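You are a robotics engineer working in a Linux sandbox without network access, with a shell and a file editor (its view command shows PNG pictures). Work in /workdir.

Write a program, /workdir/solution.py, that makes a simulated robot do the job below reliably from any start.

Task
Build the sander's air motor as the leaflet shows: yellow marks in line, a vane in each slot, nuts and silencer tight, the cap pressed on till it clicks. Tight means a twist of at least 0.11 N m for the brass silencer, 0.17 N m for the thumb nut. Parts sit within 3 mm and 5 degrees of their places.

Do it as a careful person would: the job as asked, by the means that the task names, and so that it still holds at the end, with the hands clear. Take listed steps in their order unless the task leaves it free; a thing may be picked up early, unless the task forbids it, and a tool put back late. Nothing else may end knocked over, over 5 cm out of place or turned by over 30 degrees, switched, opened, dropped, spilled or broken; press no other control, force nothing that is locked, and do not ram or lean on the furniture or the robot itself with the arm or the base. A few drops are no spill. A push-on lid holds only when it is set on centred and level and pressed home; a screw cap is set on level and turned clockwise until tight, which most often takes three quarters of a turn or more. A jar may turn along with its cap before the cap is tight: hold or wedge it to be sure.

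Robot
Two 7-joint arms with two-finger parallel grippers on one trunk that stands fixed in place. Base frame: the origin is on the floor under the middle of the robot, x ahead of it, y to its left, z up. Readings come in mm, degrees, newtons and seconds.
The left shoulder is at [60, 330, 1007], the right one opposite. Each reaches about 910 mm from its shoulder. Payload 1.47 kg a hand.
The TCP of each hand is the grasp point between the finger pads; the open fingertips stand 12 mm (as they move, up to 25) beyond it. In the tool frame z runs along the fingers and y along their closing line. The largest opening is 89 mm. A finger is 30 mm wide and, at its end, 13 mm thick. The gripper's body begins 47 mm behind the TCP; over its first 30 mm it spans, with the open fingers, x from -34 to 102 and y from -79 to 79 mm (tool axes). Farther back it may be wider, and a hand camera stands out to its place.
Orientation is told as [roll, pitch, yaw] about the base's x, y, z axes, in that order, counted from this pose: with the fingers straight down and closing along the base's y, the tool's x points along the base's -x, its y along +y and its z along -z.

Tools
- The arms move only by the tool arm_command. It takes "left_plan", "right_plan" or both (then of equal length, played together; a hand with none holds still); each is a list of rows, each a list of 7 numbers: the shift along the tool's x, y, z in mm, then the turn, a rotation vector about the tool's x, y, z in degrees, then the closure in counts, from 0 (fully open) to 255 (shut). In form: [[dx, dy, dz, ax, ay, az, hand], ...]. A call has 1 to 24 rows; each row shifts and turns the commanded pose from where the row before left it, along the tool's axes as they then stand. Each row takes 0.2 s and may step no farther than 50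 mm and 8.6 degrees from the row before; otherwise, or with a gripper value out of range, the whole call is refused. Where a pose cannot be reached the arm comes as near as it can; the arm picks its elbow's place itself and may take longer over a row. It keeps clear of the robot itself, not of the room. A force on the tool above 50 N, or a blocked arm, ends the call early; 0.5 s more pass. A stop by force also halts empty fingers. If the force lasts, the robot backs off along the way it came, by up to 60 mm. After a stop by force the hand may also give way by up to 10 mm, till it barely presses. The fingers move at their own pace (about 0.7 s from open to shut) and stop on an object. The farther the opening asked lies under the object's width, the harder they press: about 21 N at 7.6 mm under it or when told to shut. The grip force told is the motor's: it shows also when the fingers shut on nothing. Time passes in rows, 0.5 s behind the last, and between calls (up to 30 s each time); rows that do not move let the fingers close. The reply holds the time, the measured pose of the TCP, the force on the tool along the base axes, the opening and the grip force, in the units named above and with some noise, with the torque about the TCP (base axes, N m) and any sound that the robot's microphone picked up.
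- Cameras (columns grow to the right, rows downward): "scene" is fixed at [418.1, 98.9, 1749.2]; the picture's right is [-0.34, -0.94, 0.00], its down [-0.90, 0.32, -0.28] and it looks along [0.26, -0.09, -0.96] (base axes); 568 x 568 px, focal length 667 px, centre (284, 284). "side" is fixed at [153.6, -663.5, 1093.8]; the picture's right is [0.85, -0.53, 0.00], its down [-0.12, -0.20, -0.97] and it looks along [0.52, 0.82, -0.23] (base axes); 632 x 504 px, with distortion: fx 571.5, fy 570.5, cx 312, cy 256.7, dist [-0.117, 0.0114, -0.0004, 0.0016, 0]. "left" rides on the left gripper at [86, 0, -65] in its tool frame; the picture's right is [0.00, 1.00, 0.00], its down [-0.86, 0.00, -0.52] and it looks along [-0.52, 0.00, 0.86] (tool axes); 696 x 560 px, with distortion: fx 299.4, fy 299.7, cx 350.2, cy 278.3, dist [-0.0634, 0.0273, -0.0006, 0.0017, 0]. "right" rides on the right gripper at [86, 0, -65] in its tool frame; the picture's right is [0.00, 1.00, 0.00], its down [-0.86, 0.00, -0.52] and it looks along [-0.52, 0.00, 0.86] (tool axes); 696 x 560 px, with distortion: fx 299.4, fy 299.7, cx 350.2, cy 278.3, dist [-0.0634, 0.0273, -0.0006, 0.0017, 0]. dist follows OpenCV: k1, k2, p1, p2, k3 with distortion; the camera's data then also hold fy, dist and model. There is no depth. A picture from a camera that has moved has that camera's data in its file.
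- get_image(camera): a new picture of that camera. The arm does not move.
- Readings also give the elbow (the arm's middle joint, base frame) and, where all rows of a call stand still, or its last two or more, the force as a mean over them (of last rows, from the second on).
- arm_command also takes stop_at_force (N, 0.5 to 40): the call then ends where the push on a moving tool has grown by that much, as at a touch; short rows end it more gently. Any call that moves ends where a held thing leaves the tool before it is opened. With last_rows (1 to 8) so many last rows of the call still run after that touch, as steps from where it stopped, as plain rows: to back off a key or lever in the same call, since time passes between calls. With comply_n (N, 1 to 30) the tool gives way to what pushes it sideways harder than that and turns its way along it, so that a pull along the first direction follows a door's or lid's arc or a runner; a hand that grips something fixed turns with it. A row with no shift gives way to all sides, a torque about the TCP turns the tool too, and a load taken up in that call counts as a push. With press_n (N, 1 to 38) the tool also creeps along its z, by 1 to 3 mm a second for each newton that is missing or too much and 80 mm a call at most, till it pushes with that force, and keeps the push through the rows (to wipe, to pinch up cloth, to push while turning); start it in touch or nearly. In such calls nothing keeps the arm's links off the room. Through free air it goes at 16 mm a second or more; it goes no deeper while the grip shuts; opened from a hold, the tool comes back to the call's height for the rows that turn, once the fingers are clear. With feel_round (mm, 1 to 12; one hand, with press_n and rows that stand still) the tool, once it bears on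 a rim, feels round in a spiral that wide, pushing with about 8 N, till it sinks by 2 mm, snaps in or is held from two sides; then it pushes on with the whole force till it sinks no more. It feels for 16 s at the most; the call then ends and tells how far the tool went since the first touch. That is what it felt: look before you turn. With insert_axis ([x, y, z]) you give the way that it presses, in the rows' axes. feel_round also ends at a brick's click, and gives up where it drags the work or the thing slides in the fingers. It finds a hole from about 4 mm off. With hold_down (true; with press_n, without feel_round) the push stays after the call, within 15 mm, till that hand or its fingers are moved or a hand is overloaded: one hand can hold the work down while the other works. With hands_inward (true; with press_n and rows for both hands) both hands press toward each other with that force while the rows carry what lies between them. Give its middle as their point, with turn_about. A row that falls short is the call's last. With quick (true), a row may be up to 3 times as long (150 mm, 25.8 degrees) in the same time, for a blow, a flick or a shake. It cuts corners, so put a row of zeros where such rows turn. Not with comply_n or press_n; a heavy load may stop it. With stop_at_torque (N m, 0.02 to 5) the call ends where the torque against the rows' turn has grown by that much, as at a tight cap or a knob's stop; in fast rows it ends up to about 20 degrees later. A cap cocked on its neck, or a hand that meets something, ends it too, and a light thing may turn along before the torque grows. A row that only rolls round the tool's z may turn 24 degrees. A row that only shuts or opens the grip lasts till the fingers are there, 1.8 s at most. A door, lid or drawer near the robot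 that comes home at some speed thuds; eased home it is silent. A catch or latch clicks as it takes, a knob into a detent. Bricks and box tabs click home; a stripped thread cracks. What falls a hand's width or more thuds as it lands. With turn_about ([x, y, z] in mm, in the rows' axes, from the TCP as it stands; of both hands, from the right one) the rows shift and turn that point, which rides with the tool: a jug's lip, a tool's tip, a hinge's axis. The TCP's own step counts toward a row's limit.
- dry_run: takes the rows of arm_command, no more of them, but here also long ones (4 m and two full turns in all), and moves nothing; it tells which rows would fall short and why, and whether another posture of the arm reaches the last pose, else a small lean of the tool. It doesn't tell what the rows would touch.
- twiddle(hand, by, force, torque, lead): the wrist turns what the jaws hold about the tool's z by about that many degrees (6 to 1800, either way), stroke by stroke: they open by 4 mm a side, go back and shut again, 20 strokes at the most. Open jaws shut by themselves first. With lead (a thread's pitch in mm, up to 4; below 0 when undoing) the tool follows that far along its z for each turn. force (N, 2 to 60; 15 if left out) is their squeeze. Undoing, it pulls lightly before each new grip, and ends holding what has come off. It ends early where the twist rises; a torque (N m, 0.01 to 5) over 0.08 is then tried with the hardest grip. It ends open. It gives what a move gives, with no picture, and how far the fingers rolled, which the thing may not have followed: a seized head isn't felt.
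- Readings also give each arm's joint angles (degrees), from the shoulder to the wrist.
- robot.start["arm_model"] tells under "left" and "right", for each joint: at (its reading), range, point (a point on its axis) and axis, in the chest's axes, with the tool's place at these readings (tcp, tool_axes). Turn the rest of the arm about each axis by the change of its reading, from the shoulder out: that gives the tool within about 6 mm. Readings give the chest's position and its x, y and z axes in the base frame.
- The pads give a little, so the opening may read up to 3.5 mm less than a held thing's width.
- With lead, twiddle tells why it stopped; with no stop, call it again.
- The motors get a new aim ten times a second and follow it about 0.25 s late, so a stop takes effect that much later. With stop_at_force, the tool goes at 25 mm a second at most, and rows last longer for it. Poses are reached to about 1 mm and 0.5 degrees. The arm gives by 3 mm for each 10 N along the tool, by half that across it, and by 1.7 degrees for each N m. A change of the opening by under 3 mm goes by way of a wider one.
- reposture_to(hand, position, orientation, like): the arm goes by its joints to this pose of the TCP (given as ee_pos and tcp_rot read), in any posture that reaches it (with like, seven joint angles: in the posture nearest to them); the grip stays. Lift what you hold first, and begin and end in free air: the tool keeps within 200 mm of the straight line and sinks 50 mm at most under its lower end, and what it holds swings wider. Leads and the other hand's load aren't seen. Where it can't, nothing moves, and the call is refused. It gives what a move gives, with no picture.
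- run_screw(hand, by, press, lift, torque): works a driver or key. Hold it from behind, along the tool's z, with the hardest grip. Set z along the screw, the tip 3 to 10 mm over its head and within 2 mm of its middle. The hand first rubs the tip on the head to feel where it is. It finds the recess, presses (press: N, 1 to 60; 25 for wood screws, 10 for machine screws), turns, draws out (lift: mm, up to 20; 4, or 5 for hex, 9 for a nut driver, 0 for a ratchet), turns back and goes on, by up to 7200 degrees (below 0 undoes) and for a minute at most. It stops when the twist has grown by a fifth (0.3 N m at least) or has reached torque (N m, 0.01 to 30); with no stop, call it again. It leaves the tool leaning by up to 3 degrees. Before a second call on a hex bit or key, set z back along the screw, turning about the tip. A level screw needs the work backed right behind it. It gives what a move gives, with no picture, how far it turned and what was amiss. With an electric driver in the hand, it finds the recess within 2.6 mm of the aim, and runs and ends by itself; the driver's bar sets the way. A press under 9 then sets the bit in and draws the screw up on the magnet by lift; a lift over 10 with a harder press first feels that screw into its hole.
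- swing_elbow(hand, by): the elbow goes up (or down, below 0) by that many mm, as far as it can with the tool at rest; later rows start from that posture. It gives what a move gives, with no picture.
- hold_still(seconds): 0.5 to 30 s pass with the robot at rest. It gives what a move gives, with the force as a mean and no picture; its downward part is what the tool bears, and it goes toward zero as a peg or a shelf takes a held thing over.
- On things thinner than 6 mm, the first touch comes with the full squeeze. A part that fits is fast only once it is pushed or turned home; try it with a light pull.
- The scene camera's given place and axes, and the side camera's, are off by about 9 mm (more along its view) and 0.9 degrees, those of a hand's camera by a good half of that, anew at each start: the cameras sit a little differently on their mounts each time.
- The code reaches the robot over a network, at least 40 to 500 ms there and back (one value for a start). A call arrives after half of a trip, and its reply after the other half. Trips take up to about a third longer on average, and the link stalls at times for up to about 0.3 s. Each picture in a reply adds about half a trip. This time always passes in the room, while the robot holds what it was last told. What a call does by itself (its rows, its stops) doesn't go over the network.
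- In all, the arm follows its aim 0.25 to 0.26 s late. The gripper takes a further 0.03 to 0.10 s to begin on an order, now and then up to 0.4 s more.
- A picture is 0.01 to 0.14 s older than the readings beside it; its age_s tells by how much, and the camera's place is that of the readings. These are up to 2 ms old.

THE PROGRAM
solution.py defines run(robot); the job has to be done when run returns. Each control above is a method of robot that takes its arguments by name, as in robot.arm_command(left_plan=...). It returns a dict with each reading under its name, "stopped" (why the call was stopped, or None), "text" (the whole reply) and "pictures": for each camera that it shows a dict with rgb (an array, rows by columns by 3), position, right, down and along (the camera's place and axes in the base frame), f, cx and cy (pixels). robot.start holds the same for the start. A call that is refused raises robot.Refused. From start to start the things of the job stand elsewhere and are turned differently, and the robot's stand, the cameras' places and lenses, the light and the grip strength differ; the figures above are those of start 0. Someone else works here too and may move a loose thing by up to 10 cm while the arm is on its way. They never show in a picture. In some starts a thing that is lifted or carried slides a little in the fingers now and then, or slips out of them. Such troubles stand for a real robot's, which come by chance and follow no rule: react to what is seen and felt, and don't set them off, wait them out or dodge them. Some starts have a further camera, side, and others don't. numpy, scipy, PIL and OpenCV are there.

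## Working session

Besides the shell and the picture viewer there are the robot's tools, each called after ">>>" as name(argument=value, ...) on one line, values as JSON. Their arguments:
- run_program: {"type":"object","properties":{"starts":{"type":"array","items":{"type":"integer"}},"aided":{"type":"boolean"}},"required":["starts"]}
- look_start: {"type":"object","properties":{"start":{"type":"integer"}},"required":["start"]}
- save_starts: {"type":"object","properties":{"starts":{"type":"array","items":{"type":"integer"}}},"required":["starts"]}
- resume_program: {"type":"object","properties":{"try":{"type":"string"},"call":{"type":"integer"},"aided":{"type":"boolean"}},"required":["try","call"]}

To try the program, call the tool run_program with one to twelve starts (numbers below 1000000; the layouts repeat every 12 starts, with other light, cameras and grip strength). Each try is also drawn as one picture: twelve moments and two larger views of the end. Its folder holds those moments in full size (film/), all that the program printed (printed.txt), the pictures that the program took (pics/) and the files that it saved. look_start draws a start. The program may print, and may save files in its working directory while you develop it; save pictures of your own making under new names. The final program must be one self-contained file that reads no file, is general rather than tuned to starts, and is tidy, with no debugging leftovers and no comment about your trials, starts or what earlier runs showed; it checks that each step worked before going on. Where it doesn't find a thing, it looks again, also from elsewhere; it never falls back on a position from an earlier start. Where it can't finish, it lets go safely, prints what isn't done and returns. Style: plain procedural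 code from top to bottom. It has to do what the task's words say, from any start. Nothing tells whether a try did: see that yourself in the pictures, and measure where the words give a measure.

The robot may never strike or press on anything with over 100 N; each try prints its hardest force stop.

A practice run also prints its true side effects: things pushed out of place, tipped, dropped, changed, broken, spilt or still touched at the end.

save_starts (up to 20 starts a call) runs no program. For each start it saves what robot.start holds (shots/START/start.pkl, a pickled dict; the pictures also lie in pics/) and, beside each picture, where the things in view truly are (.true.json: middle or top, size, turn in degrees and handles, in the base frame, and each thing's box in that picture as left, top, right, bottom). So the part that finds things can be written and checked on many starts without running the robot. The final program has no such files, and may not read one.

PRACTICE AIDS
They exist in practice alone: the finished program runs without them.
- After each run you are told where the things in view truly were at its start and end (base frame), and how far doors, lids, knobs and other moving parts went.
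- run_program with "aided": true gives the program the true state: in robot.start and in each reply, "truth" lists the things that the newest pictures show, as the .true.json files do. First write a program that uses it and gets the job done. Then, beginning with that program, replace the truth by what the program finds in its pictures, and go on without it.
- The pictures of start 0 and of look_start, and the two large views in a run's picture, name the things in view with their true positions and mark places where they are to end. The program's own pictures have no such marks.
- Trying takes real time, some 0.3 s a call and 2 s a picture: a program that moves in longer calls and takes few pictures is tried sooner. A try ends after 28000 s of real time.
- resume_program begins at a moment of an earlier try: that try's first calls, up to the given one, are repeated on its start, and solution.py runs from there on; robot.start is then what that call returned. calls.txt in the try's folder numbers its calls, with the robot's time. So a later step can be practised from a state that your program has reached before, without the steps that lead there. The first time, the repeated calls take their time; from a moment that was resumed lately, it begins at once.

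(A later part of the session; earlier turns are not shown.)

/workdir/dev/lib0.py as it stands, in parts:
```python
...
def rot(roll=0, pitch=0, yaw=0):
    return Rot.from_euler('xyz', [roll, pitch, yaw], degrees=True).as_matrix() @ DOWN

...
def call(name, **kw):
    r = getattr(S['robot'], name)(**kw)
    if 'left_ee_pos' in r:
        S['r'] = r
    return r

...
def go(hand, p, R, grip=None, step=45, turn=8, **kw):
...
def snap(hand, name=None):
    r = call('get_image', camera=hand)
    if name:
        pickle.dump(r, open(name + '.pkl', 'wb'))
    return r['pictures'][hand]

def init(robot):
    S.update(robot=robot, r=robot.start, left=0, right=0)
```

```bash
cd /workdir
cat dev/lib0.py > solution.py; cat >> solution.py <<'EOF'

SH = dict(left=np.array([60, 330, 1007.]), right=np.array([60, -330, 1007.]))
def stretch(hand, p, R):
    d = p - 247 * R[:, 2] - SH[hand]
    a = d @ R[:, 2]
    return np.hypot(a, np.linalg.norm(d - a * R[:, 2]) - 76)

def lean(hand, p, yaw, tilt=0):
    d = np.array(p, float) - SH[hand]; d[2] = 0; d /= np.linalg.norm(d)
    ax = np.cross(d, [0, 0, 1])
    for t in range(tilt, 50):
        R = Rot.from_rotvec(ax * t, degrees=True).as_matrix() @ rot(0, 0, yaw)
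        if stretch(hand, np.array(p, float), R) < 638:
            return R
    return R

views = []
def view(hand, p, yaw, tilt=0, tag=''):
    go(hand, p, lean(hand, p, yaw, tilt))
    r = call('hold_still', seconds=0.5)
    pic = snap(hand)
    views.append(dict(hand=hand, pic=pic, tag=tag, p=r[hand + '_ee_pos'], rot=r[hand + '_tcp_rot']))

def run(robot):
    init(robot)
    go('right', [400, -350, 1050], rot())
    L = 'left'
    for p, yaw, tilt in [([690, 45, 870], 0, 0), ([620, 45, 930], 0, 0), ([740, 45, 870], 0, 20), ([690, 80, 860], 45, 0), ([675, 90, 870], 90, 0), ([675, 40, 900], 90, 15), ([640, 60, 870], 135, 0), ([630, 45, 870], 180, 0), ([650, 45, 870], 180, 20), ([640, 20, 870], 225, 0), ([675, 10, 870], 270, 0)]:
        view(L, p, yaw, tilt, 'housing')
    for p, yaw, tilt in [([684, 250, 850], 270, 0), ([650, 273, 850], 180, 0), ([684, 300, 850], 90, 0), ([740, 273, 830], 0, 0), ([684, 273, 810], 0, 0)]:
        view(L, p, yaw, tilt, 'cyl')
    for p, yaw, tilt in [([590, 225, 810], 0, 0), ([560, 225, 810], 90, 0), ([560, 184, 790], 90, 0)]:
        view(L, p, yaw, tilt, 'bear')
    go(L, [600, 225, 900], rot(0, 0, 0))
    for p, yaw, tilt in [([830, 165, 860], 0, 25), ([830, 165, 880], 90, 25), ([820, 165, 870], 170, 25), ([800, 165, 860], 170, 20), ([830, 165, 880], 250, 25)]:
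        view(L, p, yaw, tilt, 'rotor')
    go(L, [600, 300, 950], rot(0, 0, 130))
    go(L, [450, 380, 1000], rot(0, 0, 0))
    L = 'right'
    for p, yaw, tilt in [([690, 35, 870], 0, 0), ([620, 35, 930], 0, 0), ([740, 35, 870], 0, 20), ([690, 0, 860], -45, 0), ([675, -10, 870], -90, 0), ([640, 10, 870], -135, 0), ([630, 35, 870], -180, 0), ([650, 35, 870], -180, 20), ([675, 60, 870], -270, 0)]:
        view(L, p, yaw, tilt, 'housing')
    for p, yaw, tilt in [([675, -120, 830], -270, 0), ([640, -140, 830], -180, 0), ([675, -170, 830], -90, 0), ([720, -140, 810], 0, 0), ([675, -140, 790], 0, 0)]:
        view(L, p, yaw, tilt, 'plate')
    for p, yaw, tilt in [([780, -192, 800], 0, 20), ([770, -230, 830], -90, 0), ([720, -230, 820], -180, 0), ([750, -268, 800], 0, 0)]:
        view(L, p, yaw, tilt, 'nut')
    for p, yaw, tilt in [([590, -128, 850], 0, 0), ([561, -150, 850], -90, 0), ([540, -128, 830], -170, 0)]:
        view(L, p, yaw, tilt, 'vane')
    pickle.dump(views, open('views.pkl', 'wb'))
EOF
```

```text
(no output)
```

>>> run_program(starts=[0])

```text
start 0: the program ran to its end; ended at 171 s after 139 calls; force stops 0; side effects: none; picture: runs/005_start0/film.png
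truly, at the start (base frame, mm): ball bearing middle [556.0, 184.0, 745.0], turned -111.0 degrees; ball bearing middle [570.0, 269.0, 745.0], turned -127.0 degrees; slotted rotor middle [847.0, 190.0, 784.0], turned -95.0 degrees; motor cylinder middle [684.0, 273.0, 756.0], turned -123.0 degrees; rotor vane middle [545.0, -54.0, 764.0], turned 12.0 degrees; rotor vane middle [553.0, -91.0, 764.0], turned 12.0 degrees; rotor vane middle [561.0, -128.0, 764.0], turned 12.0 degrees; rotor vane middle [569.0, -165.0, 764.0], turned 12.0 degrees; rotor vane middle [577.0, -203.0, 764.0], turned 12.0 degrees; end plate middle [675.0, -140.0, 748.0], turned -101.0 degrees; thumb nut middle [824.0, -53.0, 749.0], turned -101.0 degrees; thumb nut middle [780.0, -192.0, 749.0], turned -123.0 degrees; dust cap middle [724.0, -268.0, 747.0], turned -59.0 degrees; brass silencer middle [842.0, 131.0, 786.0], turned -95.0 degrees; vane block middle [561.0, -128.0, 750.0], turned -78.0 degrees
truly, at the end (base frame, mm): ball bearing middle [556.0, 184.0, 745.0], turned -111.0 degrees; ball bearing middle [570.0, 269.0, 745.0], turned -127.0 degrees; slotted rotor middle [847.0, 190.0, 784.0], turned -95.0 degrees; motor cylinder middle [684.0, 273.0, 756.0], turned -123.0 degrees; rotor vane middle [545.0, -54.0, 764.0], turned 12.0 degrees; rotor vane middle [553.0, -91.0, 764.0], turned 12.0 degrees; rotor vane middle [561.0, -128.0, 764.0], turned 12.0 degrees; rotor vane middle [569.0, -165.0, 764.0], turned 12.0 degrees; rotor vane middle [577.0, -203.0, 764.0], turned 12.0 degrees; end plate middle [675.0, -140.0, 748.0], turned -101.0 degrees; thumb nut middle [824.0, -53.0, 749.0], turned -101.0 degrees; thumb nut middle [780.0, -192.0, 749.0], turned -123.0 degrees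; dust cap middle [724.0, -268.0, 747.0], turned -59.0 degrees; brass silencer middle [842.0, 131.0, 786.0], turned -95.0 degrees; vane block middle [561.0, -128.0, 750.0], turned -78.0 degrees; rotor block middle [845.0, 164.0, 756.0], turned -95.0 degrees
, -13.9, 69.6, -175.3]
right to [690  35 870] err [2.1 0.6 2. ] [ 0.08 -0.01 -0.16] t 96.7 J [43.9, 63.2, -36.4, 43.4, 33.7, 74.6, -160.6]
right to [620  35 930] err [ 0.1 -0.2 -1.9] [-0.1 -0.   0.2] t 99.0 J [53.2, 49.3, -38.1, 58.8, 28.3, 80.1, -159.4]
right to [740  35 870] err [-1.5  0.2 -0.3] [-0.16 -0.06 -0.14] t 102.1 J [46.1, 59.4, -35.1, 56.5, 36.4, 52.6, -166.4]
right to [690   0 860] err [ 1.8 -2.4 -1.2] [0.06 0.07 0.21] t 106.2 J [43.5, 63.8, -41.1, 45.4, 37.3, 78.1, -120.1]
right to [675 -10 870] err [ 0.7  0.7 -0.2] [ 0.   0.1 -0.2] t 109.2 J [47.8, 62.4, -48.2, 49.9, 41.9, 81.3, -77.2]
right to [640  10 870] err [-0.6 -0.9  0.2] [ 0.35 -0.07 -0.1 ] t 112.2 J [59.0, 58.9, -55.3, 63.1, 46.3, 78.3, -34.5]
right to [630  35 870] err [-0.1  1.5  1.1] [ 0.   0.  -0.1] t 115.4 J [61.1, 62.4, -59.8, 59.1, 50.7, 81.7, 12.7]
right to [650  35 870] err [-0.6 -1.5 -0.7] [-0.13  0.11  0.08] t 117.7 J [74.6, 55.9, -62.3, 85.6, 62.5, 52.8, -0.9]
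right to [675  60 870] err [-0.1  1.8  0.7] [-0.41  0.27 -0.23] t 122.7 J [52.7, 71.8, -65.3, 40.7, 61.0, 83.3, 106.4]
right to [ 675 -120  830] err [ 0.2 -0.2 -0.6] [ 0.5  0.  -0. ] t 125.6 J [57.1, 65.9, -68.4, 73.6, 60.6, 78.1, 81.3]
right to [ 640 -140  830] err [-0.2 -0.4 -1.4] [-0.2 -0.   0.1] t 129.7 J [61.2, 54.9, -61.6, 87.8, 50.4, 68.4, -9.7]
right to [ 675 -170  830] err [0.3 0.5 0.2] [-0.3 -0.2  0.1] t 134.0 J [46.8, 50.8, -47.1, 80.6, 38.4, 65.1, -95.9]
right to [ 720 -140  810] err [ 0.6 -0.3  0.3] [0.2 0.  0.1] t 138.1 J [31.2, 57.6, -28.0, 60.6, 25.7, 67.2, -175.3]
right to [ 675 -140  790] err [ 0.1  0.7 -0.6] [-0.1  0.1 -0.1] t 140.4 J [35.6, 48.7, -25.8, 79.8, 22.9, 56.8, -175.1]
right to [ 780 -192  800] err [-1.8 -0.8 -1.4] [-0.11  0.23  0.24] t 142.9 J [17.6, 50.6, -9.2, 77.7, 11.9, 32.8, -176.3]
right to [ 770 -230  830] err [1.8 0.3 1.5] [ 0.02 -0.12 -0.41] t 147.0 J [16.4, 63.4, -20.9, 44.2, 19.5, 72.7, -88.1]
right to [ 720 -230  820] err [-0.9 -0.6 -1.3] [ 0.   0.  -0.1] t 151.2 J [31.5, 54.6, -37.7, 69.4, 33.0, 66.4, -7.2]
right to [ 750 -268  800] err [-0.7  0.3  1.8] [-0.   0.2  0.2] t 158.2 J [5.7, 56.9, -0.9, 58.1, 0.9, 65.3, -175.4]
right to [ 590 -128  850] err [-0.1 -1.2 -0.7] [ 0.1 -0.2 -0.1] t 161.1 J [18.2, 25.6, 2.9, 103.1, -1.6, 51.2, -158.1]
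right to [ 561 -150  850] err [0.6 1.6 0.3] [ 0.1 -0.2 -0.2] t 165.4 J [31.0, 20.2, -12.0, 111.6, 5.6, 48.6, -73.8]
right to [ 540 -128  830] err [-0.5  0.4  1. ] [-0.13  0.18  0.2 ] t 169.9 J [45.6, 21.5, -24.2, 115.0, 11.9, 46.1, 4.4]
```

```bash
cd /workdir && cat > dev/vis.py <<'EOF'
import pickle, numpy as np, cv2
def proj(pic, P):
    Q=np.asarray(P,float)-pic['position']
    z=Q@pic['along']; x=Q@pic['right']/z; y=Q@pic['down']/z
    if 'dist' in pic:
        k1,k2,p1,p2,k3=pic['dist']; r=x*x+y*y; s=1+k1*r+k2*r*r+k3*r**3
        x,y=x*s+2*p1*x*y+p2*(r+2*x*x), y*s+p1*(r+2*y*y)+2*p2*x*y
    return np.stack([pic['f']*x+pic['cx'],pic.get('fy',pic['f'])*y+pic['cy']],-1)
def crop(pic,c,half,out=450,gamma=1):
    u,v=proj(pic,np.array(c,float)); d=np.linalg.norm(np.array(c)-pic['position']); h=half*pic['f']/d
    s=out/(2*h)
    M=np.array([[-s,0,out/2+s*u],[0,-s,out/2+s*v]])
    im=cv2.warpAffine(pic['rgb'],M,(out,out),flags=cv2.INTER_CUBIC)[...,::-1]
    im=(255*(im/255.)**gamma).astype('u1').copy()
    return im,M
def tile(ims,n):
    while len(ims)%n: ims.append(np.zeros_like(ims[0]))
    return np.vstack([np.hstack(ims[i:i+n]) for i in range(0,len(ims),n)])
EOF
cat > dev/t1.py <<'EOF'
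from vis import *
V=pickle.load(open('runs/005_start0/views.pkl','rb'))
for i,v in enumerate(V): print(i,v['hand'],v['tag'],v['pic']['position'],end=' | ')
ims=[crop(V[i]['pic'],c,h,400,0.7)[0] for i,c,h in [(19,(847,190,795),35),(21,(847,190,795),35),(19,(842,131,790),30),(21,(842,131,790),30),(18,(556,184,748),28),(38,(780,-192,750),28),(41,(724,-268,750),35),(42,(561,-128,765),35),(36,(675,-140,750),62),(37,(675,-140,750),62),(14,(684,273,765),65),(12,(684,273,765),65)]]
cv2.imwrite('view/a.png',tile(ims,4))
EOF
PYTHONPATH=dev python3 dev/t1.py
```

```text
Traceback (most recent call last):
  File "/workdir/dev/t1.py", line 1, in <module>
    from vis import *
  File "/workdir/dev/vis.py", line 1, in <module>
    import pickle, numpy as np, cv2
ModuleNotFoundError: No module named 'cv2'
```

View /workdir/view/a.png

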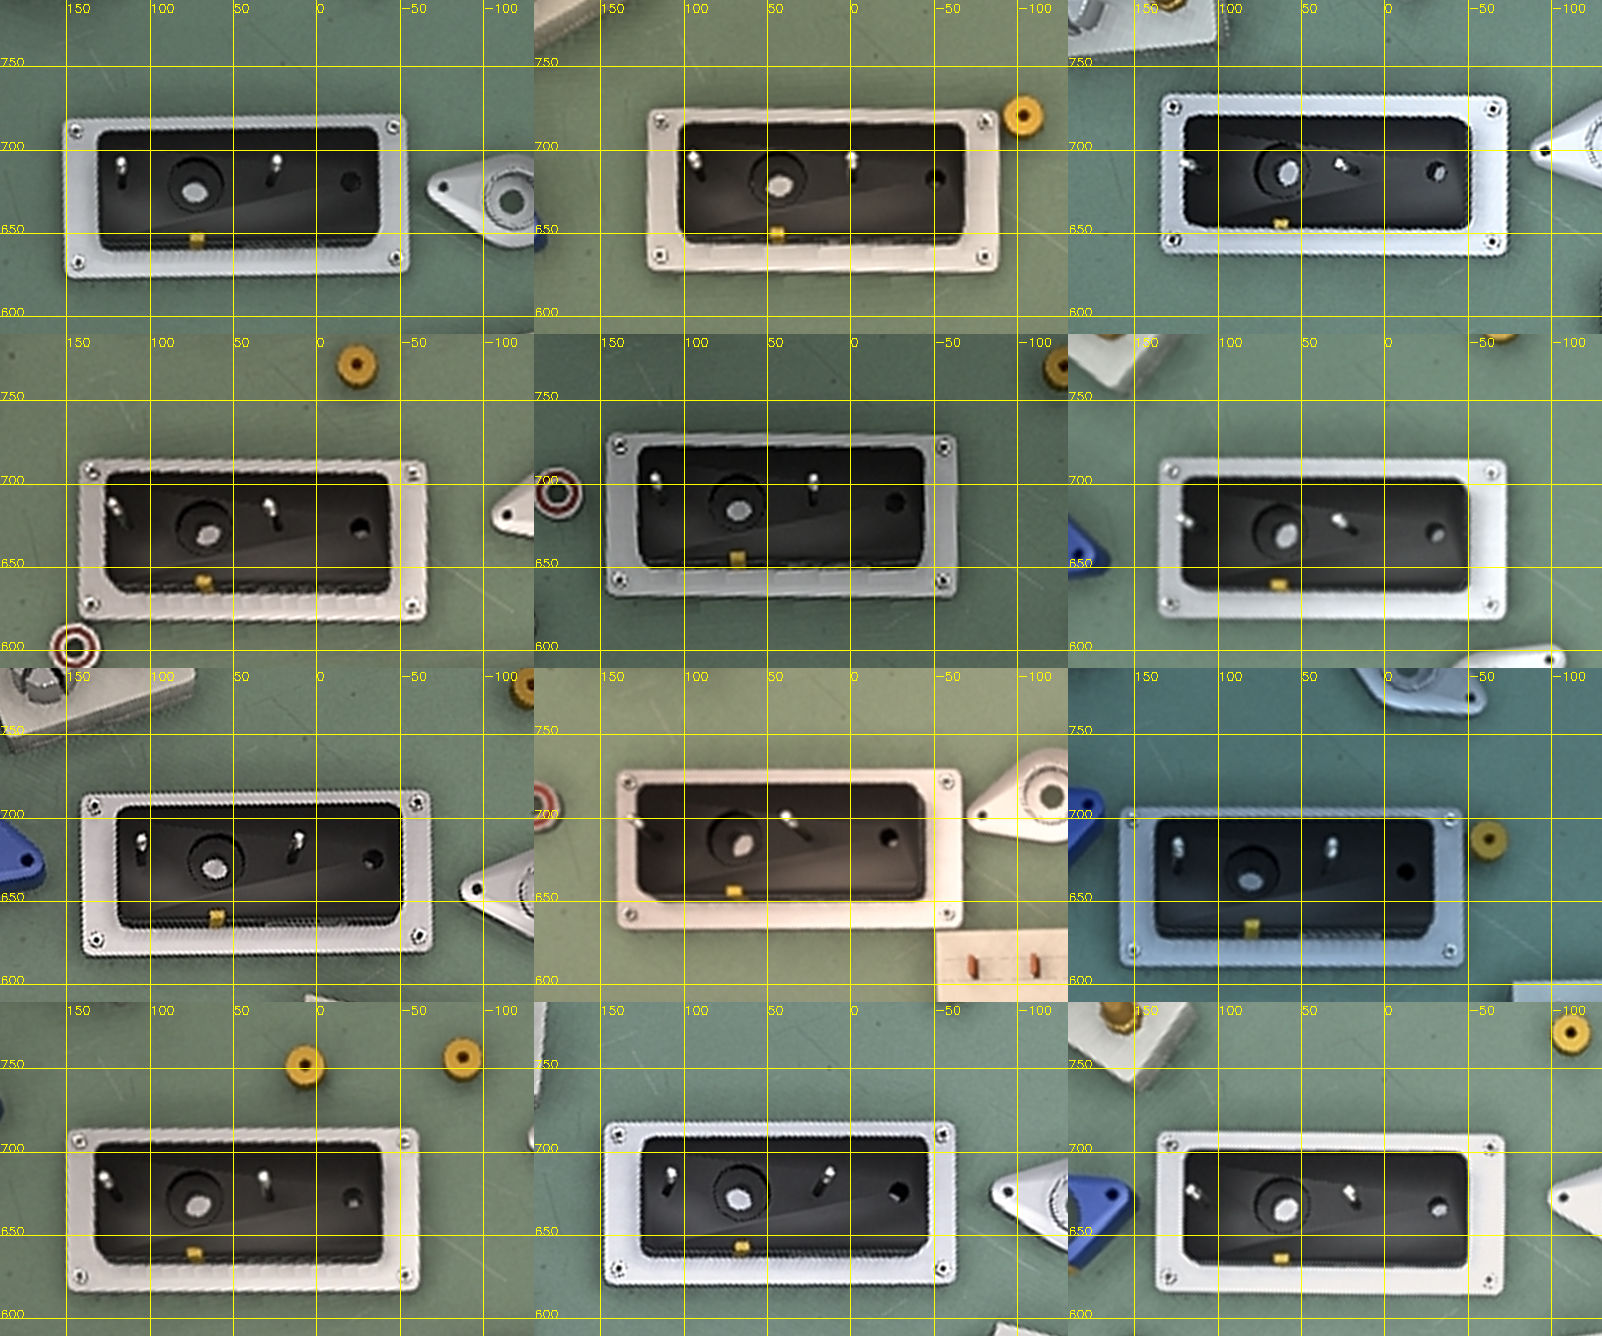

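```bash
cd /workdir && rm view/a.png && python3 dev/t1.py
```

```text
0 left housing [602.1  45.4 936. ] | 1 left housing [535.8  45.1 992.4] | 2 left housing [636.5  50.6 903.8] | 3 left housing [628.7  17.7 924.4] | 4 left housing [673.6   5.1 935.2] | 5 left housing [657.1 -37.6 972.3] | 6 left housing [702.4  -2.3 933.3] | 7 left housing [715.7  44.9 934.9] | 8 left housing [711.1  56.7 956.8] | 9 left housing [701.1  81.2 934.5] | 10 left housing [674.5  96.6 933.6] | 11 left cyl [685.1 334.8 915.7] | 12 left cyl [734.1 274.3 913.1] | 13 left cyl [683.  213.3 914. ] | 14 left cyl [653.  273.5 893.1] | 15 left cyl [596.9 274.1 877.2] | 16 left bear [504.3 224.2 874.1] | 17 left bear [558.6 138.3 872.3] | 18 left bear [559.6 100.3 855.3] | 19 left rotor [726.  168.1 883.6] | 20 left rotor [799.2  84.4 945.6] | 21 left rotor [869.6 157.3 964.5] | 22 left rotor [857.8 156.1 950. ] | 23 left rotor [831.8 252.8 943.1] | 24 right housing [600.7  32.9 929.1] | 25 right housing [534.1  35.7 994.4] | 26 right housing [636.6  27.3 905.3] | 27 right housing [628.8  57.9 923.2] | 28 right housing [675.8  77.5 935. ] | 29 right housing [700.7  70.3 935.8] | 30 right housing [716.5  36.7 936.7] | 31 right housing [713.5  20.1 955.9] | 32 right housing [669.9 -27.5 931.6] | 33 right plate [ 675.3 -206.   894.1] | 34 right plate [ 726.5 -139.8  893.8] | 35 right plate [675.1 -82.9 894.7] | 36 right plate [ 634.5 -140.8  875.6] | 37 right plate [ 589.2 -138.8  854.9] | 38 right nut [ 675.5 -194.7  831.6] | 39 right nut [ 769.6 -143.5  897.1] | 40 right nut [ 805.7 -230.1  884.1] | 41 right nut [ 663.6 -267.6  867.6] | 42 right vane [ 504.2 -129.4  913.9] | 43 right vane [562.  -62.  915.5] | 44 right vane [ 624.9 -112.   895.9] | 
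```

View /workdir/view/a.png

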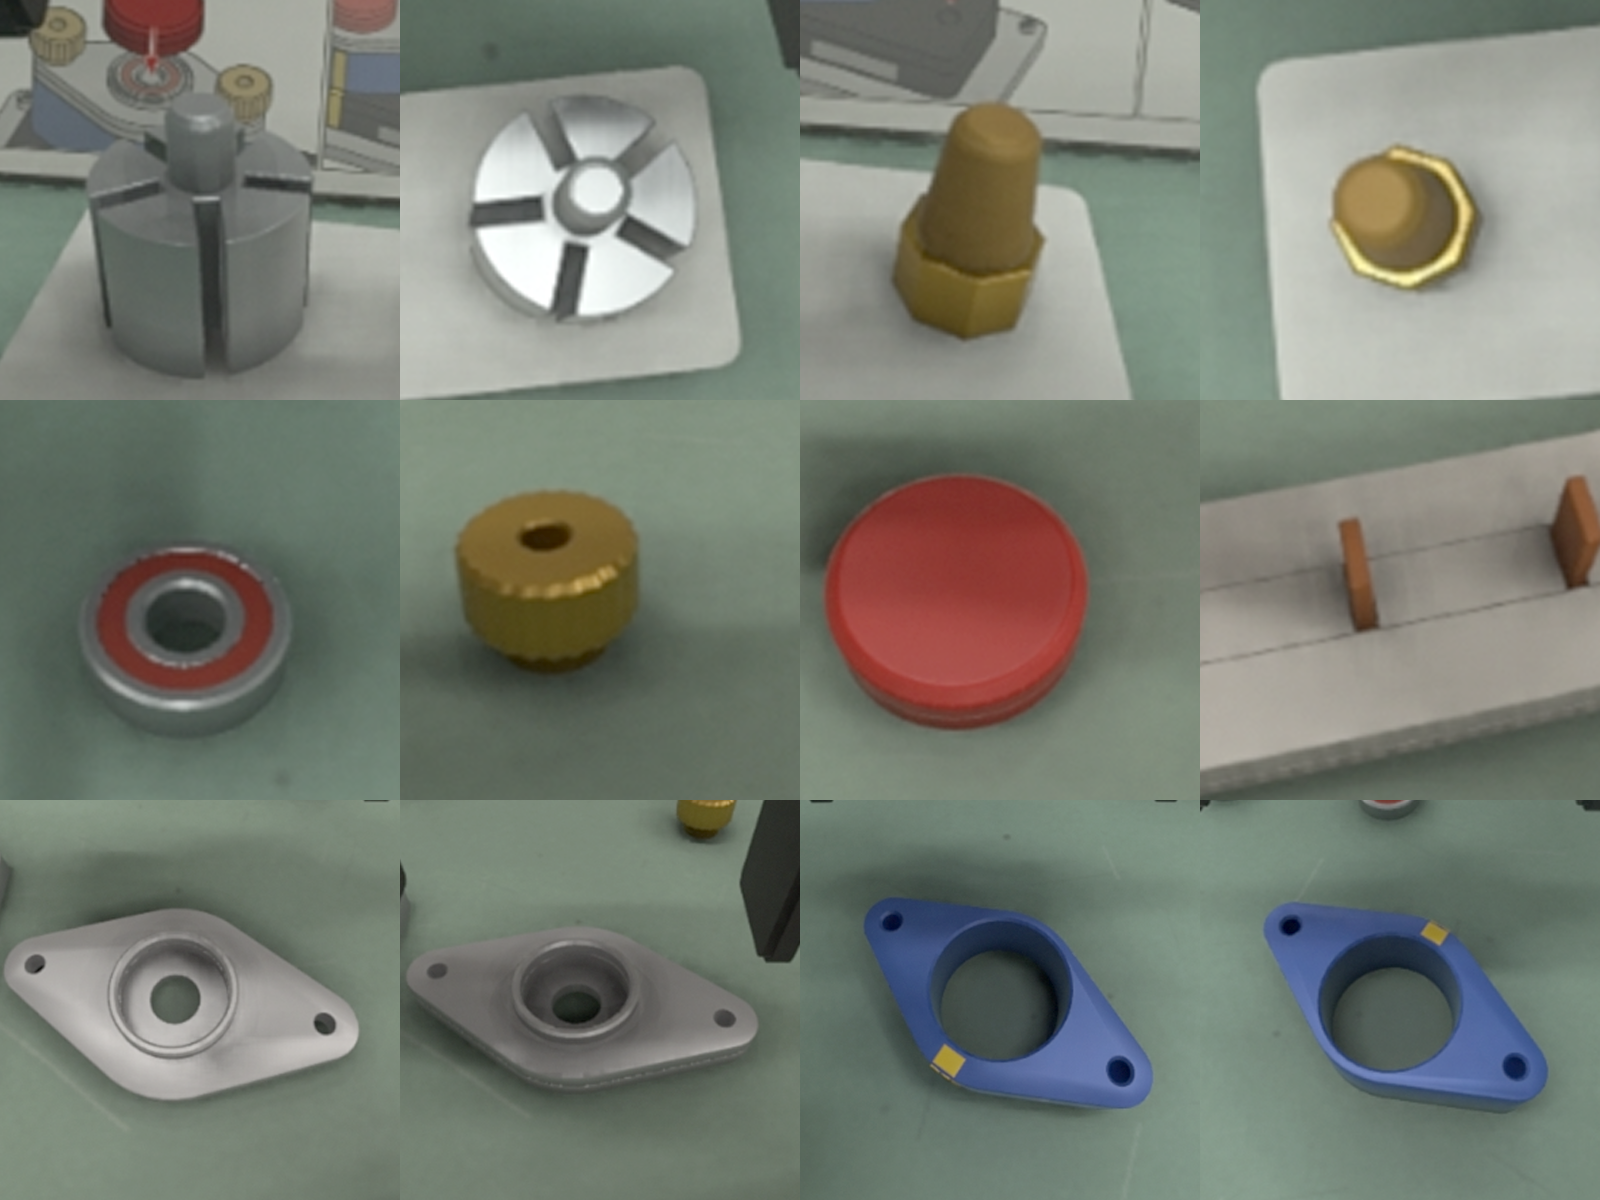

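```bash
cd /workdir && cat > dev/t1.py <<'EOF'
from vis import *
V=pickle.load(open('runs/005_start0/views.pkl','rb'))
ims=[crop(V[i]['pic'],(678,40,765),112,800,0.55)[0][130:670] for i in (0,2,4,30)]
cv2.imwrite('view/a.png',tile(ims,2))
EOF
python3 dev/t1.py
```

```text
(no output)
```

View /workdir/view/a.png

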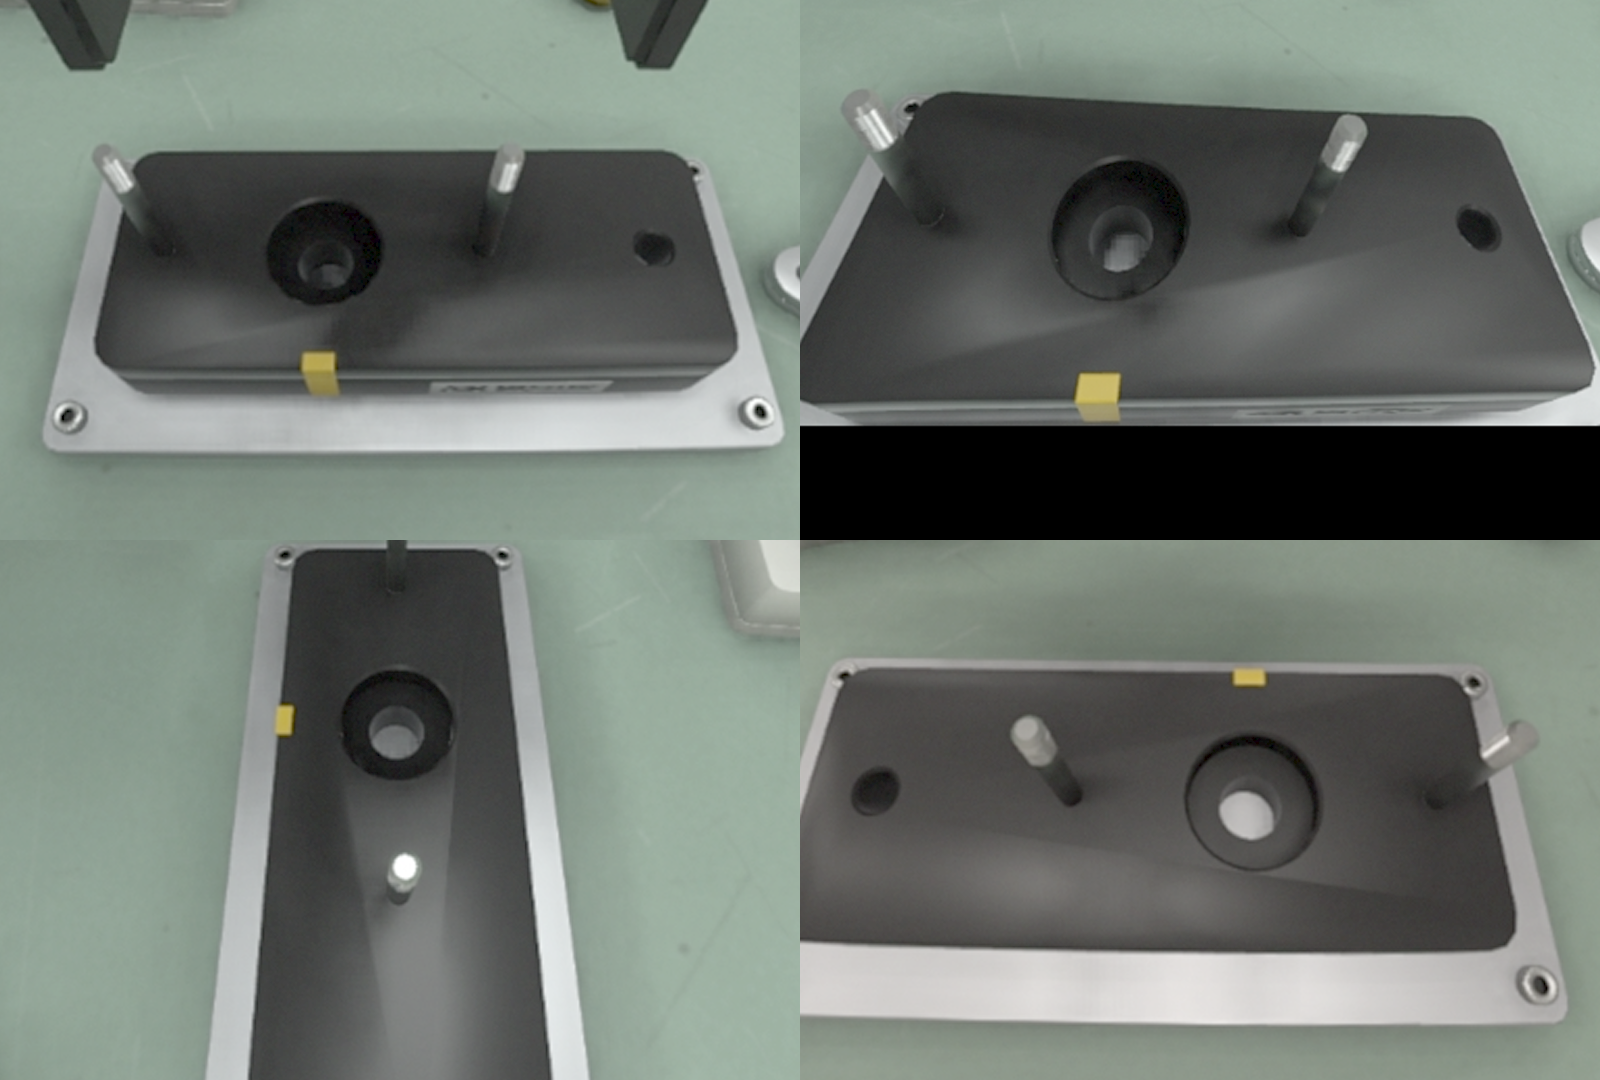

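```bash
cd /workdir && cat > dev/fit0.py <<'EOF'
import numpy as np, cv2, pickle
from scipy.spatial.transform import Rotation as Rot
from scipy.optimize import least_squares
from vis import proj, crop, tile
def fixed(pic, fix):
    A=np.array([pic['right'],pic['down'],pic['along']])
    B=Rot.from_rotvec(fix[3:6],degrees=True).as_matrix()@A
    q=dict(pic); q.update(position=pic['position']+fix[:3]@A,right=B[0],down=B[1],along=B[2])
    if len(fix)>6:
        q['cx']=pic['cx']+fix[6]; q['cy']=pic['cy']+fix[7]; q['f']=pic['f']*(1+fix[8]/1000); q['fy']=pic['fy']*(1+fix[8]/1000)
    return q
CH=dict(bright=[1/3,1/3,1/3],dark=[-1/3,-1/3,-1/3],red=[1,-.7,-.3],nred=[-1,.7,.3],yellow=[.7,.3,-1],blue=[-.4,-.6,1],nblue=[.4,.6,-1],grey=[1,-1,.3],brass=[1,-.5,-.5],nbrass=[-1,.5,.5])
# edge rows: P(3) T(3) O(3) W(3) vis
def rows(P,T,O,ch,vis=True):
    n=len(P); b=lambda a,k: np.broadcast_to(np.array(a,float),(n,k))
    return np.hstack([P,b(T,3),b(O,3),b(CH[ch],3),np.broadcast_to(vis,(n,))[:,None]])
def ring(r,z,ch,c=(0,0),n=36,eye=None,side=0,z0=None,arc=(0,360)):
    a=np.radians(arc[0]+(np.arange(n)+.5)*(arc[1]-arc[0])/n)
    O=np.stack([np.cos(a),np.sin(a),0*a],1); P=O*r+[c[0],c[1],z]; vis=np.ones(n,bool)
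    if eye is not None:
        f=((eye-P)*O).sum(1)>0
        if side: vis=f if side>0 else ~f
        if z0 is not None: P[f,2]=z0
    return rows(P,np.cross([0,0,1],O),O,ch,vis)
def line(a,b,ch,n=20,eye=None,side=0,z0=None):
    a=np.array(a,float); b=np.array(b,float); T=(b-a)/np.linalg.norm(b-a); O=np.cross(T,[0,0,1])
    P=a+np.outer((np.arange(n)+.5)/n,b-a); vis=True
    if eye is not None:
        f=(eye-a)@O>0
        if side: vis=f if side>0 else not f
        if z0 is not None and f: P[:,2]=z0
    return rows(P,T,O,ch,vis)
def rect(cx,cy,hx,hy,z,ch,cut=0,n=20,**k):
    return np.vstack([line((cx+hx,cy-hy+cut,z),(cx+hx,cy+hy-cut,z),ch,n,**k),line((cx+hx-cut,cy+hy,z),(cx-hx+cut,cy+hy,z),ch,n,**k),line((cx-hx,cy+hy-cut,z),(cx-hx,cy-hy+cut,z),ch,n,**k),line((cx-hx+cut,cy-hy,z),(cx+hx-cut,cy-hy,z),ch,n,**k)])
def flanks(r0,z0,r1,z1,ch,eye,c=(0,0),n=8):
    out=[]; d=eye[:2]-np.array(c); D=np.linalg.norm(d); a0=np.arctan2(d[1],d[0])
    k=(r0+(r1-r0)*(eye[2]-z0)/(z1-z0))/D
    for s in (1,-1):
        a=a0+s*np.arccos(np.clip(k,-1,1)); O=np.array([np.cos(a),np.sin(a),0])
        A=O*r0+[c[0],c[1],z0]; B=O*r1+[c[0],c[1],z1]
        out.append(rows(A+np.outer((np.arange(n)+.5)/n,B-A),(B-A)/np.linalg.norm(B-A),O,ch,abs(k)<.6))
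    return np.vstack(out)
def match(pic,E,reach):
    uv=proj(pic,E[:,:3]); t=proj(pic,E[:,:3]+.05*E[:,3:6])-uv; t/=np.linalg.norm(t,axis=1)[:,None]
    n=t[:,::-1]*[1,-1]; n*=np.sign((n*(proj(pic,E[:,:3]+.05*E[:,6:9])-uv)).sum(1))[:,None]
    s=np.arange(-reach-1,reach+1.01,.25); img=pic['rgb'].astype('f4')
    prof=0
    for a in (-1,0,1):
        G=(uv[:,None]+s[None,:,None]*n[:,None]+a*t[:,None]).astype('f4')
        prof=prof+(cv2.remap(img,G,None,cv2.INTER_CUBIC)*E[:,None,9:12]).sum(2)/3
    g=prof[:,:-6]-prof[:,6:]; s=s[3:-3]
    k=np.clip((g*np.exp(-.5*(s/reach)**2)).argmax(1),1,len(s)-2); i=np.arange(len(k))
    a,b,c=g[i,k-1],g[i,k],g[i,k+1]
    ok=(b>=a)&(b>=c)&(b>3)&(E[:,12]>0)&(uv>4).all(1)&(uv[:,0]<692)&(uv[:,1]<556)
    d=s[k]+.25*np.clip((a-c)/(2*(a-2*b+c)-1e-9),-1,1)
    return uv+n*d[:,None],n,ok,b
def place(E,x,y,yaw):
    R=Rot.from_euler('z',yaw,degrees=True).as_matrix(); E=E.copy()
    E[:,:3]=E[:,:3]@R.T+[x,y,0]; E[:,3:6]=E[:,3:6]@R.T; E[:,6:9]=E[:,6:9]@R.T
    return E
def eye_in(pic,x,y,yaw):
    return Rot.from_euler('z',-yaw,degrees=True).apply(pic['position']-[x,y,0])
def solve(views,model,G,free,fix=None,reaches=(6,4,3,2,2),verbose=True):
    G=dict(G)
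    def cam(v,G): return fixed(v['pic'],np.array([G.get(v['hand'][0]+str(i),0) for i in range(9)]) if fix is None else fix[v['hand']])
    def edges(pic,G): return place(model(G,eye_in(pic,G['x'],G['y'],G['yaw'])),G['x'],G['y'],G['yaw'])
    for reach in reaches:
        M=[match(cam(v,G),edges(cam(v,G),G),reach) for v in views]
        def res(x):
            H=dict(G); H.update(zip(free,x)); out=[]
            for v,(uv,n,ok,b) in zip(views,M):
                pic=cam(v,H); out.append(((proj(pic,edges(pic,H)[:,:3])-uv)*n).sum(1)[ok])
            return np.concatenate(out+[(x-x0)*.02])
        x0=np.array([G.get(k,0) for k in free],float)
        s=least_squares(res,x0,loss='cauchy',f_scale=max(.3,reach/6),max_nfev=8)
        G.update(zip(free,s.x))
    if verbose: print('n',len(s.fun),'mad',np.median(abs(s.fun)).round(3),{k:round(float(G[k]),2) for k in free})
    return G,[(cam(v,G),edges(cam(v,G),G),m) for v,m in zip(views,M)]
def draw(pic,E,m,c,half,out=500,gamma=.7):
    im,M=crop(pic,c,half,out,gamma)
    for p,q,ok,v in zip(proj(pic,E[:,:3]),m[0],m[2],E[:,12]):
        if not v: continue
        a=M@[*p,1]; cv2.circle(im,tuple((a*16).astype(int)),16,(0,255,0) if ok and np.linalg.norm(p-q)<.7 else (255,0,255),-1,cv2.LINE_AA,4)
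    return im
EOF
cat > dev/t2.py <<'EOF'
from fit0 import *
V=pickle.load(open('runs/005_start0/views.pkl','rb'))
# point features: yellow top patch is ambiguous, use bearing rings and cap first (true places are known to 0.5 mm)
def red_pts(v):
    im=v['pic']['rgb'].astype(float); m=((im[...,0]>1.5*im[...,1])&(im[...,0]>50)).astype('u1')
    cs,h=cv2.findContours(m,cv2.RETR_EXTERNAL,cv2.CHAIN_APPROX_NONE); return [c[:,0].astype(float) for c in cs if len(c)>50]
def back(pic,uv,z):
    K=np.array([[pic['f'],0,pic['cx']],[0,pic['fy'],pic['cy']],[0,0,1]])
    n=cv2.undistortPoints(uv[:,None],K,pic['dist'])[:,0]; d=n[:,:1]*pic['right']+n[:,1:]*pic['down']+pic['along']
    return pic['position']+d*((z-pic['position'][2])/d[:,2])[:,None]
fix={}
for hand in ('left','right'):
    obs=[]
    for v in V:
        if v['hand']!=hand: continue
        for c in red_pts(v):
            if c.min()<3 or c[:,0].max()>692 or c[:,1].max()>556: continue
            for t,r,z in (((556,184),13,750),((570,269),13,750),((724,-268),22.5,749)):
                P=back(v['pic'],c,z)
                if np.linalg.norm(P[:,:2].mean(0)-t)<15 and abs(np.linalg.norm(P[:,:2]-P[:,:2].mean(0),axis=1).mean()-r)<r*.25: obs.append((v['pic'],c,t,r,z))
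    def res(x): return np.concatenate([np.linalg.norm(back(fixed(p,x),c,z)[:,:2]-t,axis=1)-r for p,c,t,r,z in obs]+[x*[.5,.5,.5,5,5,5]])
    s=least_squares(res,np.zeros(6),loss='cauchy'); print(hand,len(obs),s.x.round(2),np.median(abs(s.fun))); fix[hand]=s.x
pickle.dump(fix,open('dev/fix0.pkl','wb'))
def ortho(pic,z,x0,x1,y0,y1,res):
    X,Y=np.meshgrid(np.arange(x1,x0,-res),np.arange(y1,y0,-res),indexing='ij')
    im=cv2.remap(pic['rgb'],proj(pic,np.stack([X,Y,X*0+z],-1)).astype('f4'),None,cv2.INTER_CUBIC)[...,::-1]
    return (255*(im/255.)**.6).astype('u1')
ims=[]
for z in (746,776):
    a=np.mean([ortho(fixed(V[i]['pic'],fix['left']),z,620,740,-75,155,.25) for i in (0,4,7,10)],0).astype('u1'); ims.append(a)
cv2.imwrite('view/a.png',np.vstack(ims))
EOF
python3 dev/t2.py
```

```text
left 19 [-2.000e+00  2.310e+00 -1.241e+01  1.000e-02  1.000e-01 -4.700e-01] 0.4441160572723435
right 17 [-8.46 -1.99  1.81 -0.4  -0.44  0.43] 1.166588966902978
```

View /workdir/view/a.png

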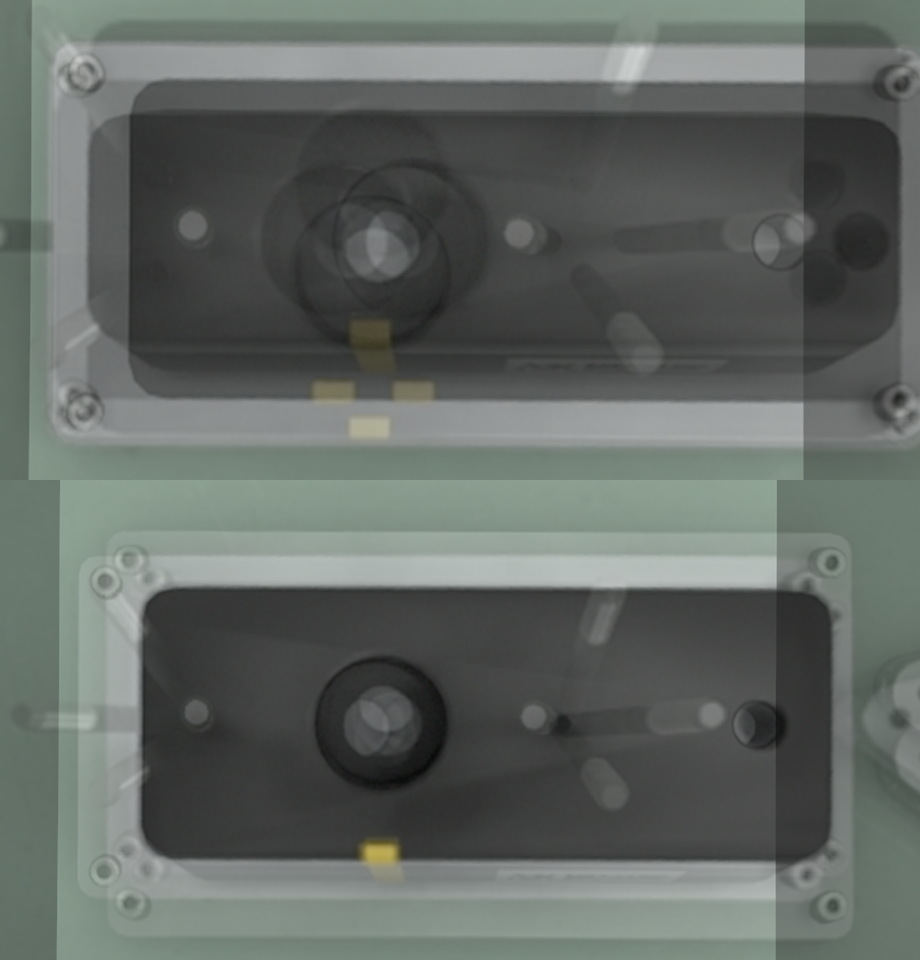

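```bash
cd /workdir && cat > dev/t3.py <<'EOF'
from fit0 import *
V=[v for v in pickle.load(open('runs/005_start0/views.pkl','rb')) if v['tag']=='housing']
fix=pickle.load(open('dev/fix0.pkl','rb'))
def housing(G,eye):
    E=[rect(0,G['cy'],G['bx'],G['by'],G['bz'],'dark',12,eye=eye,side=-1),
       rect(0,G['cy'],G['fx'],G['fy'],G['pz'],'dark',12,eye=eye,side=1),
       rect(0,G['cy'],G['px'],G['py'],G['pz'],'bright',14,eye=eye,side=-1),
       ring(G['rp'],G['bz'],'dark',n=30), ring(G['rq'],G['bz'],'dark',c=(G['qx'],G['qy']),n=12),
       rect(G['mx'],G['my'],G['mhx'],G['mhy'],G['mz'],'yellow',1,3,eye=eye,side=-1)]
    E[2][:,12]*=abs(E[2][:,:2]-eye[:2]).max(1)<0  # plate edges are often hidden
    for a in (1,-1):
        for b in (1,-1): E.append(ring(G['sr'],G['sz'],'dark',c=(a*G['sx'],G['cy']+b*G['sy']),n=8))
    return np.vstack(E)
G=dict(x=680,y=60,yaw=0,cy=-27,bx=34,by=87,bz=777,fx=35,fy=88,px=50,py=109,pz=748,rp=16.5,rq=6,qx=0,qy=-95,mx=-33,my=0,mhx=2.5,mhy=4.5,mz=777,sr=2,sx=41,sy=102,sz=752)
for h in fix:
    for i in range(6): G[h[0]+str(i)]=fix[h][i]
cams=[h+str(i) for h in 'lr' for i in range(6)]
G,D=solve(V,housing,G,['x','y','yaw','cy','bx','by','bz','fx','fy','pz']+cams,reaches=(14,10,6,4))
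geo=['x','y','yaw','cy','bx','by','bz','fx','fy','pz','rp','rq','qx','qy','mx','my','mhx','mhy','mz','sr','sx','sy','sz']
G,D=solve(V,housing,G,geo+cams,reaches=(5,3,2,2))
G2,D2=solve(V,housing,G,geo+cams+[h+str(i) for h in 'lr' for i in (6,7,8)],reaches=(2,2))
pickle.dump({h:np.array([G[h[0]+str(i)] for i in range(6)]) for h in fix},open('dev/fix1.pkl','wb'))
for pic,E,m in D:
    r=((proj(pic,E[:,:3])-m[0])*m[1])[m[2]]; print(np.median(np.linalg.norm(r,axis=1)).round(2),end=' ')
cv2.imwrite('view/a.png',tile([draw(*D[i],(678,35,765),120,700,.6)[110:590] for i in (0,7,11,17)],2))
EOF
time python3 dev/t3.py
```

```text
n 2529 mad 0.446 {'x': 679.62, 'y': 59.92, 'yaw': -0.05, 'cy': -25.94, 'bx': 34.18, 'by': 86.5, 'bz': 777.67, 'fx': 34.05, 'fy': 127.91, 'pz': 750.96, 'l0': -1.74, 'l1': 2.3, 'l2': -14.24, 'l3': 0.05, 'l4': 0.05, 'l5': -0.09, 'r0': -8.24, 'r1': -0.71, 'r2': 0.23, 'r3': -0.52, 'r4': -0.4, 'r5': 0.38}
n 2012 mad 0.214 {'x': 679.17, 'y': 59.32, 'yaw': 0.13, 'cy': -25.28, 'bx': 33.6, 'by': 85.36, 'bz': 778.93, 'fx': 33.8, 'fy': 126.5, 'pz': 752.0, 'rp': 16.47, 'rq': 6.13, 'qx': 0.11, 'qy': -93.07, 'mx': -3.04, 'my': -2.9, 'mhx': 31.41, 'mhy': 6.25, 'mz': 778.57, 'sr': 1.92, 'sx': 40.74, 'sy': 98.53, 'sz': 755.95, 'l0': -1.3, 'l1': 2.18, 'l2': -12.98, 'l3': 0.12, 'l4': 0.14, 'l5': 0.0, 'r0': -7.86, 'r1': -0.64, 'r2': 1.11, 'r3': -0.51, 'r4': -0.32, 'r5': 0.4}
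n 2003 mad 0.207 {'x': 679.11, 'y': 59.23, 'yaw': 0.14, 'cy': -25.15, 'bx': 33.52, 'by': 85.15, 'bz': 779.14, 'fx': 33.65, 'fy': 125.74, 'pz': 752.47, 'rp': 16.42, 'rq': 6.13, 'qx': 0.12, 'qy': -92.73, 'mx': -2.93, 'my': -3.1, 'mhx': 31.3, 'mhy': 6.5, 'mz': 779.2, 'sr': 1.91, 'sx': 40.59, 'sy': 98.12, 'sz': 756.37, 'l0': -1.37, 'l1': 1.96, 'l2': -14.1, 'l3': 0.38, 'l4': 0.14, 'l5': 0.01, 'r0': -7.8, 'r1': -0.85, 'r2': 0.34, 'r3': -0.4, 'r4': -0.48, 'r5': 0.38, 'l6': -0.17, 'l7': 0.95, 'l8': 7.18, 'r6': 1.18, 'r7': 0.15, 'r8': 6.49}
0.26 0.14 0.13 0.12 0.16 0.22 0.1 0.16 0.26 0.17 0.19 0.16 0.19 0.21 0.22 0.24 0.27 0.23 0.25 0.47 
real	4m5.850s
user	4m11.409s
sys	0m0.414s
```

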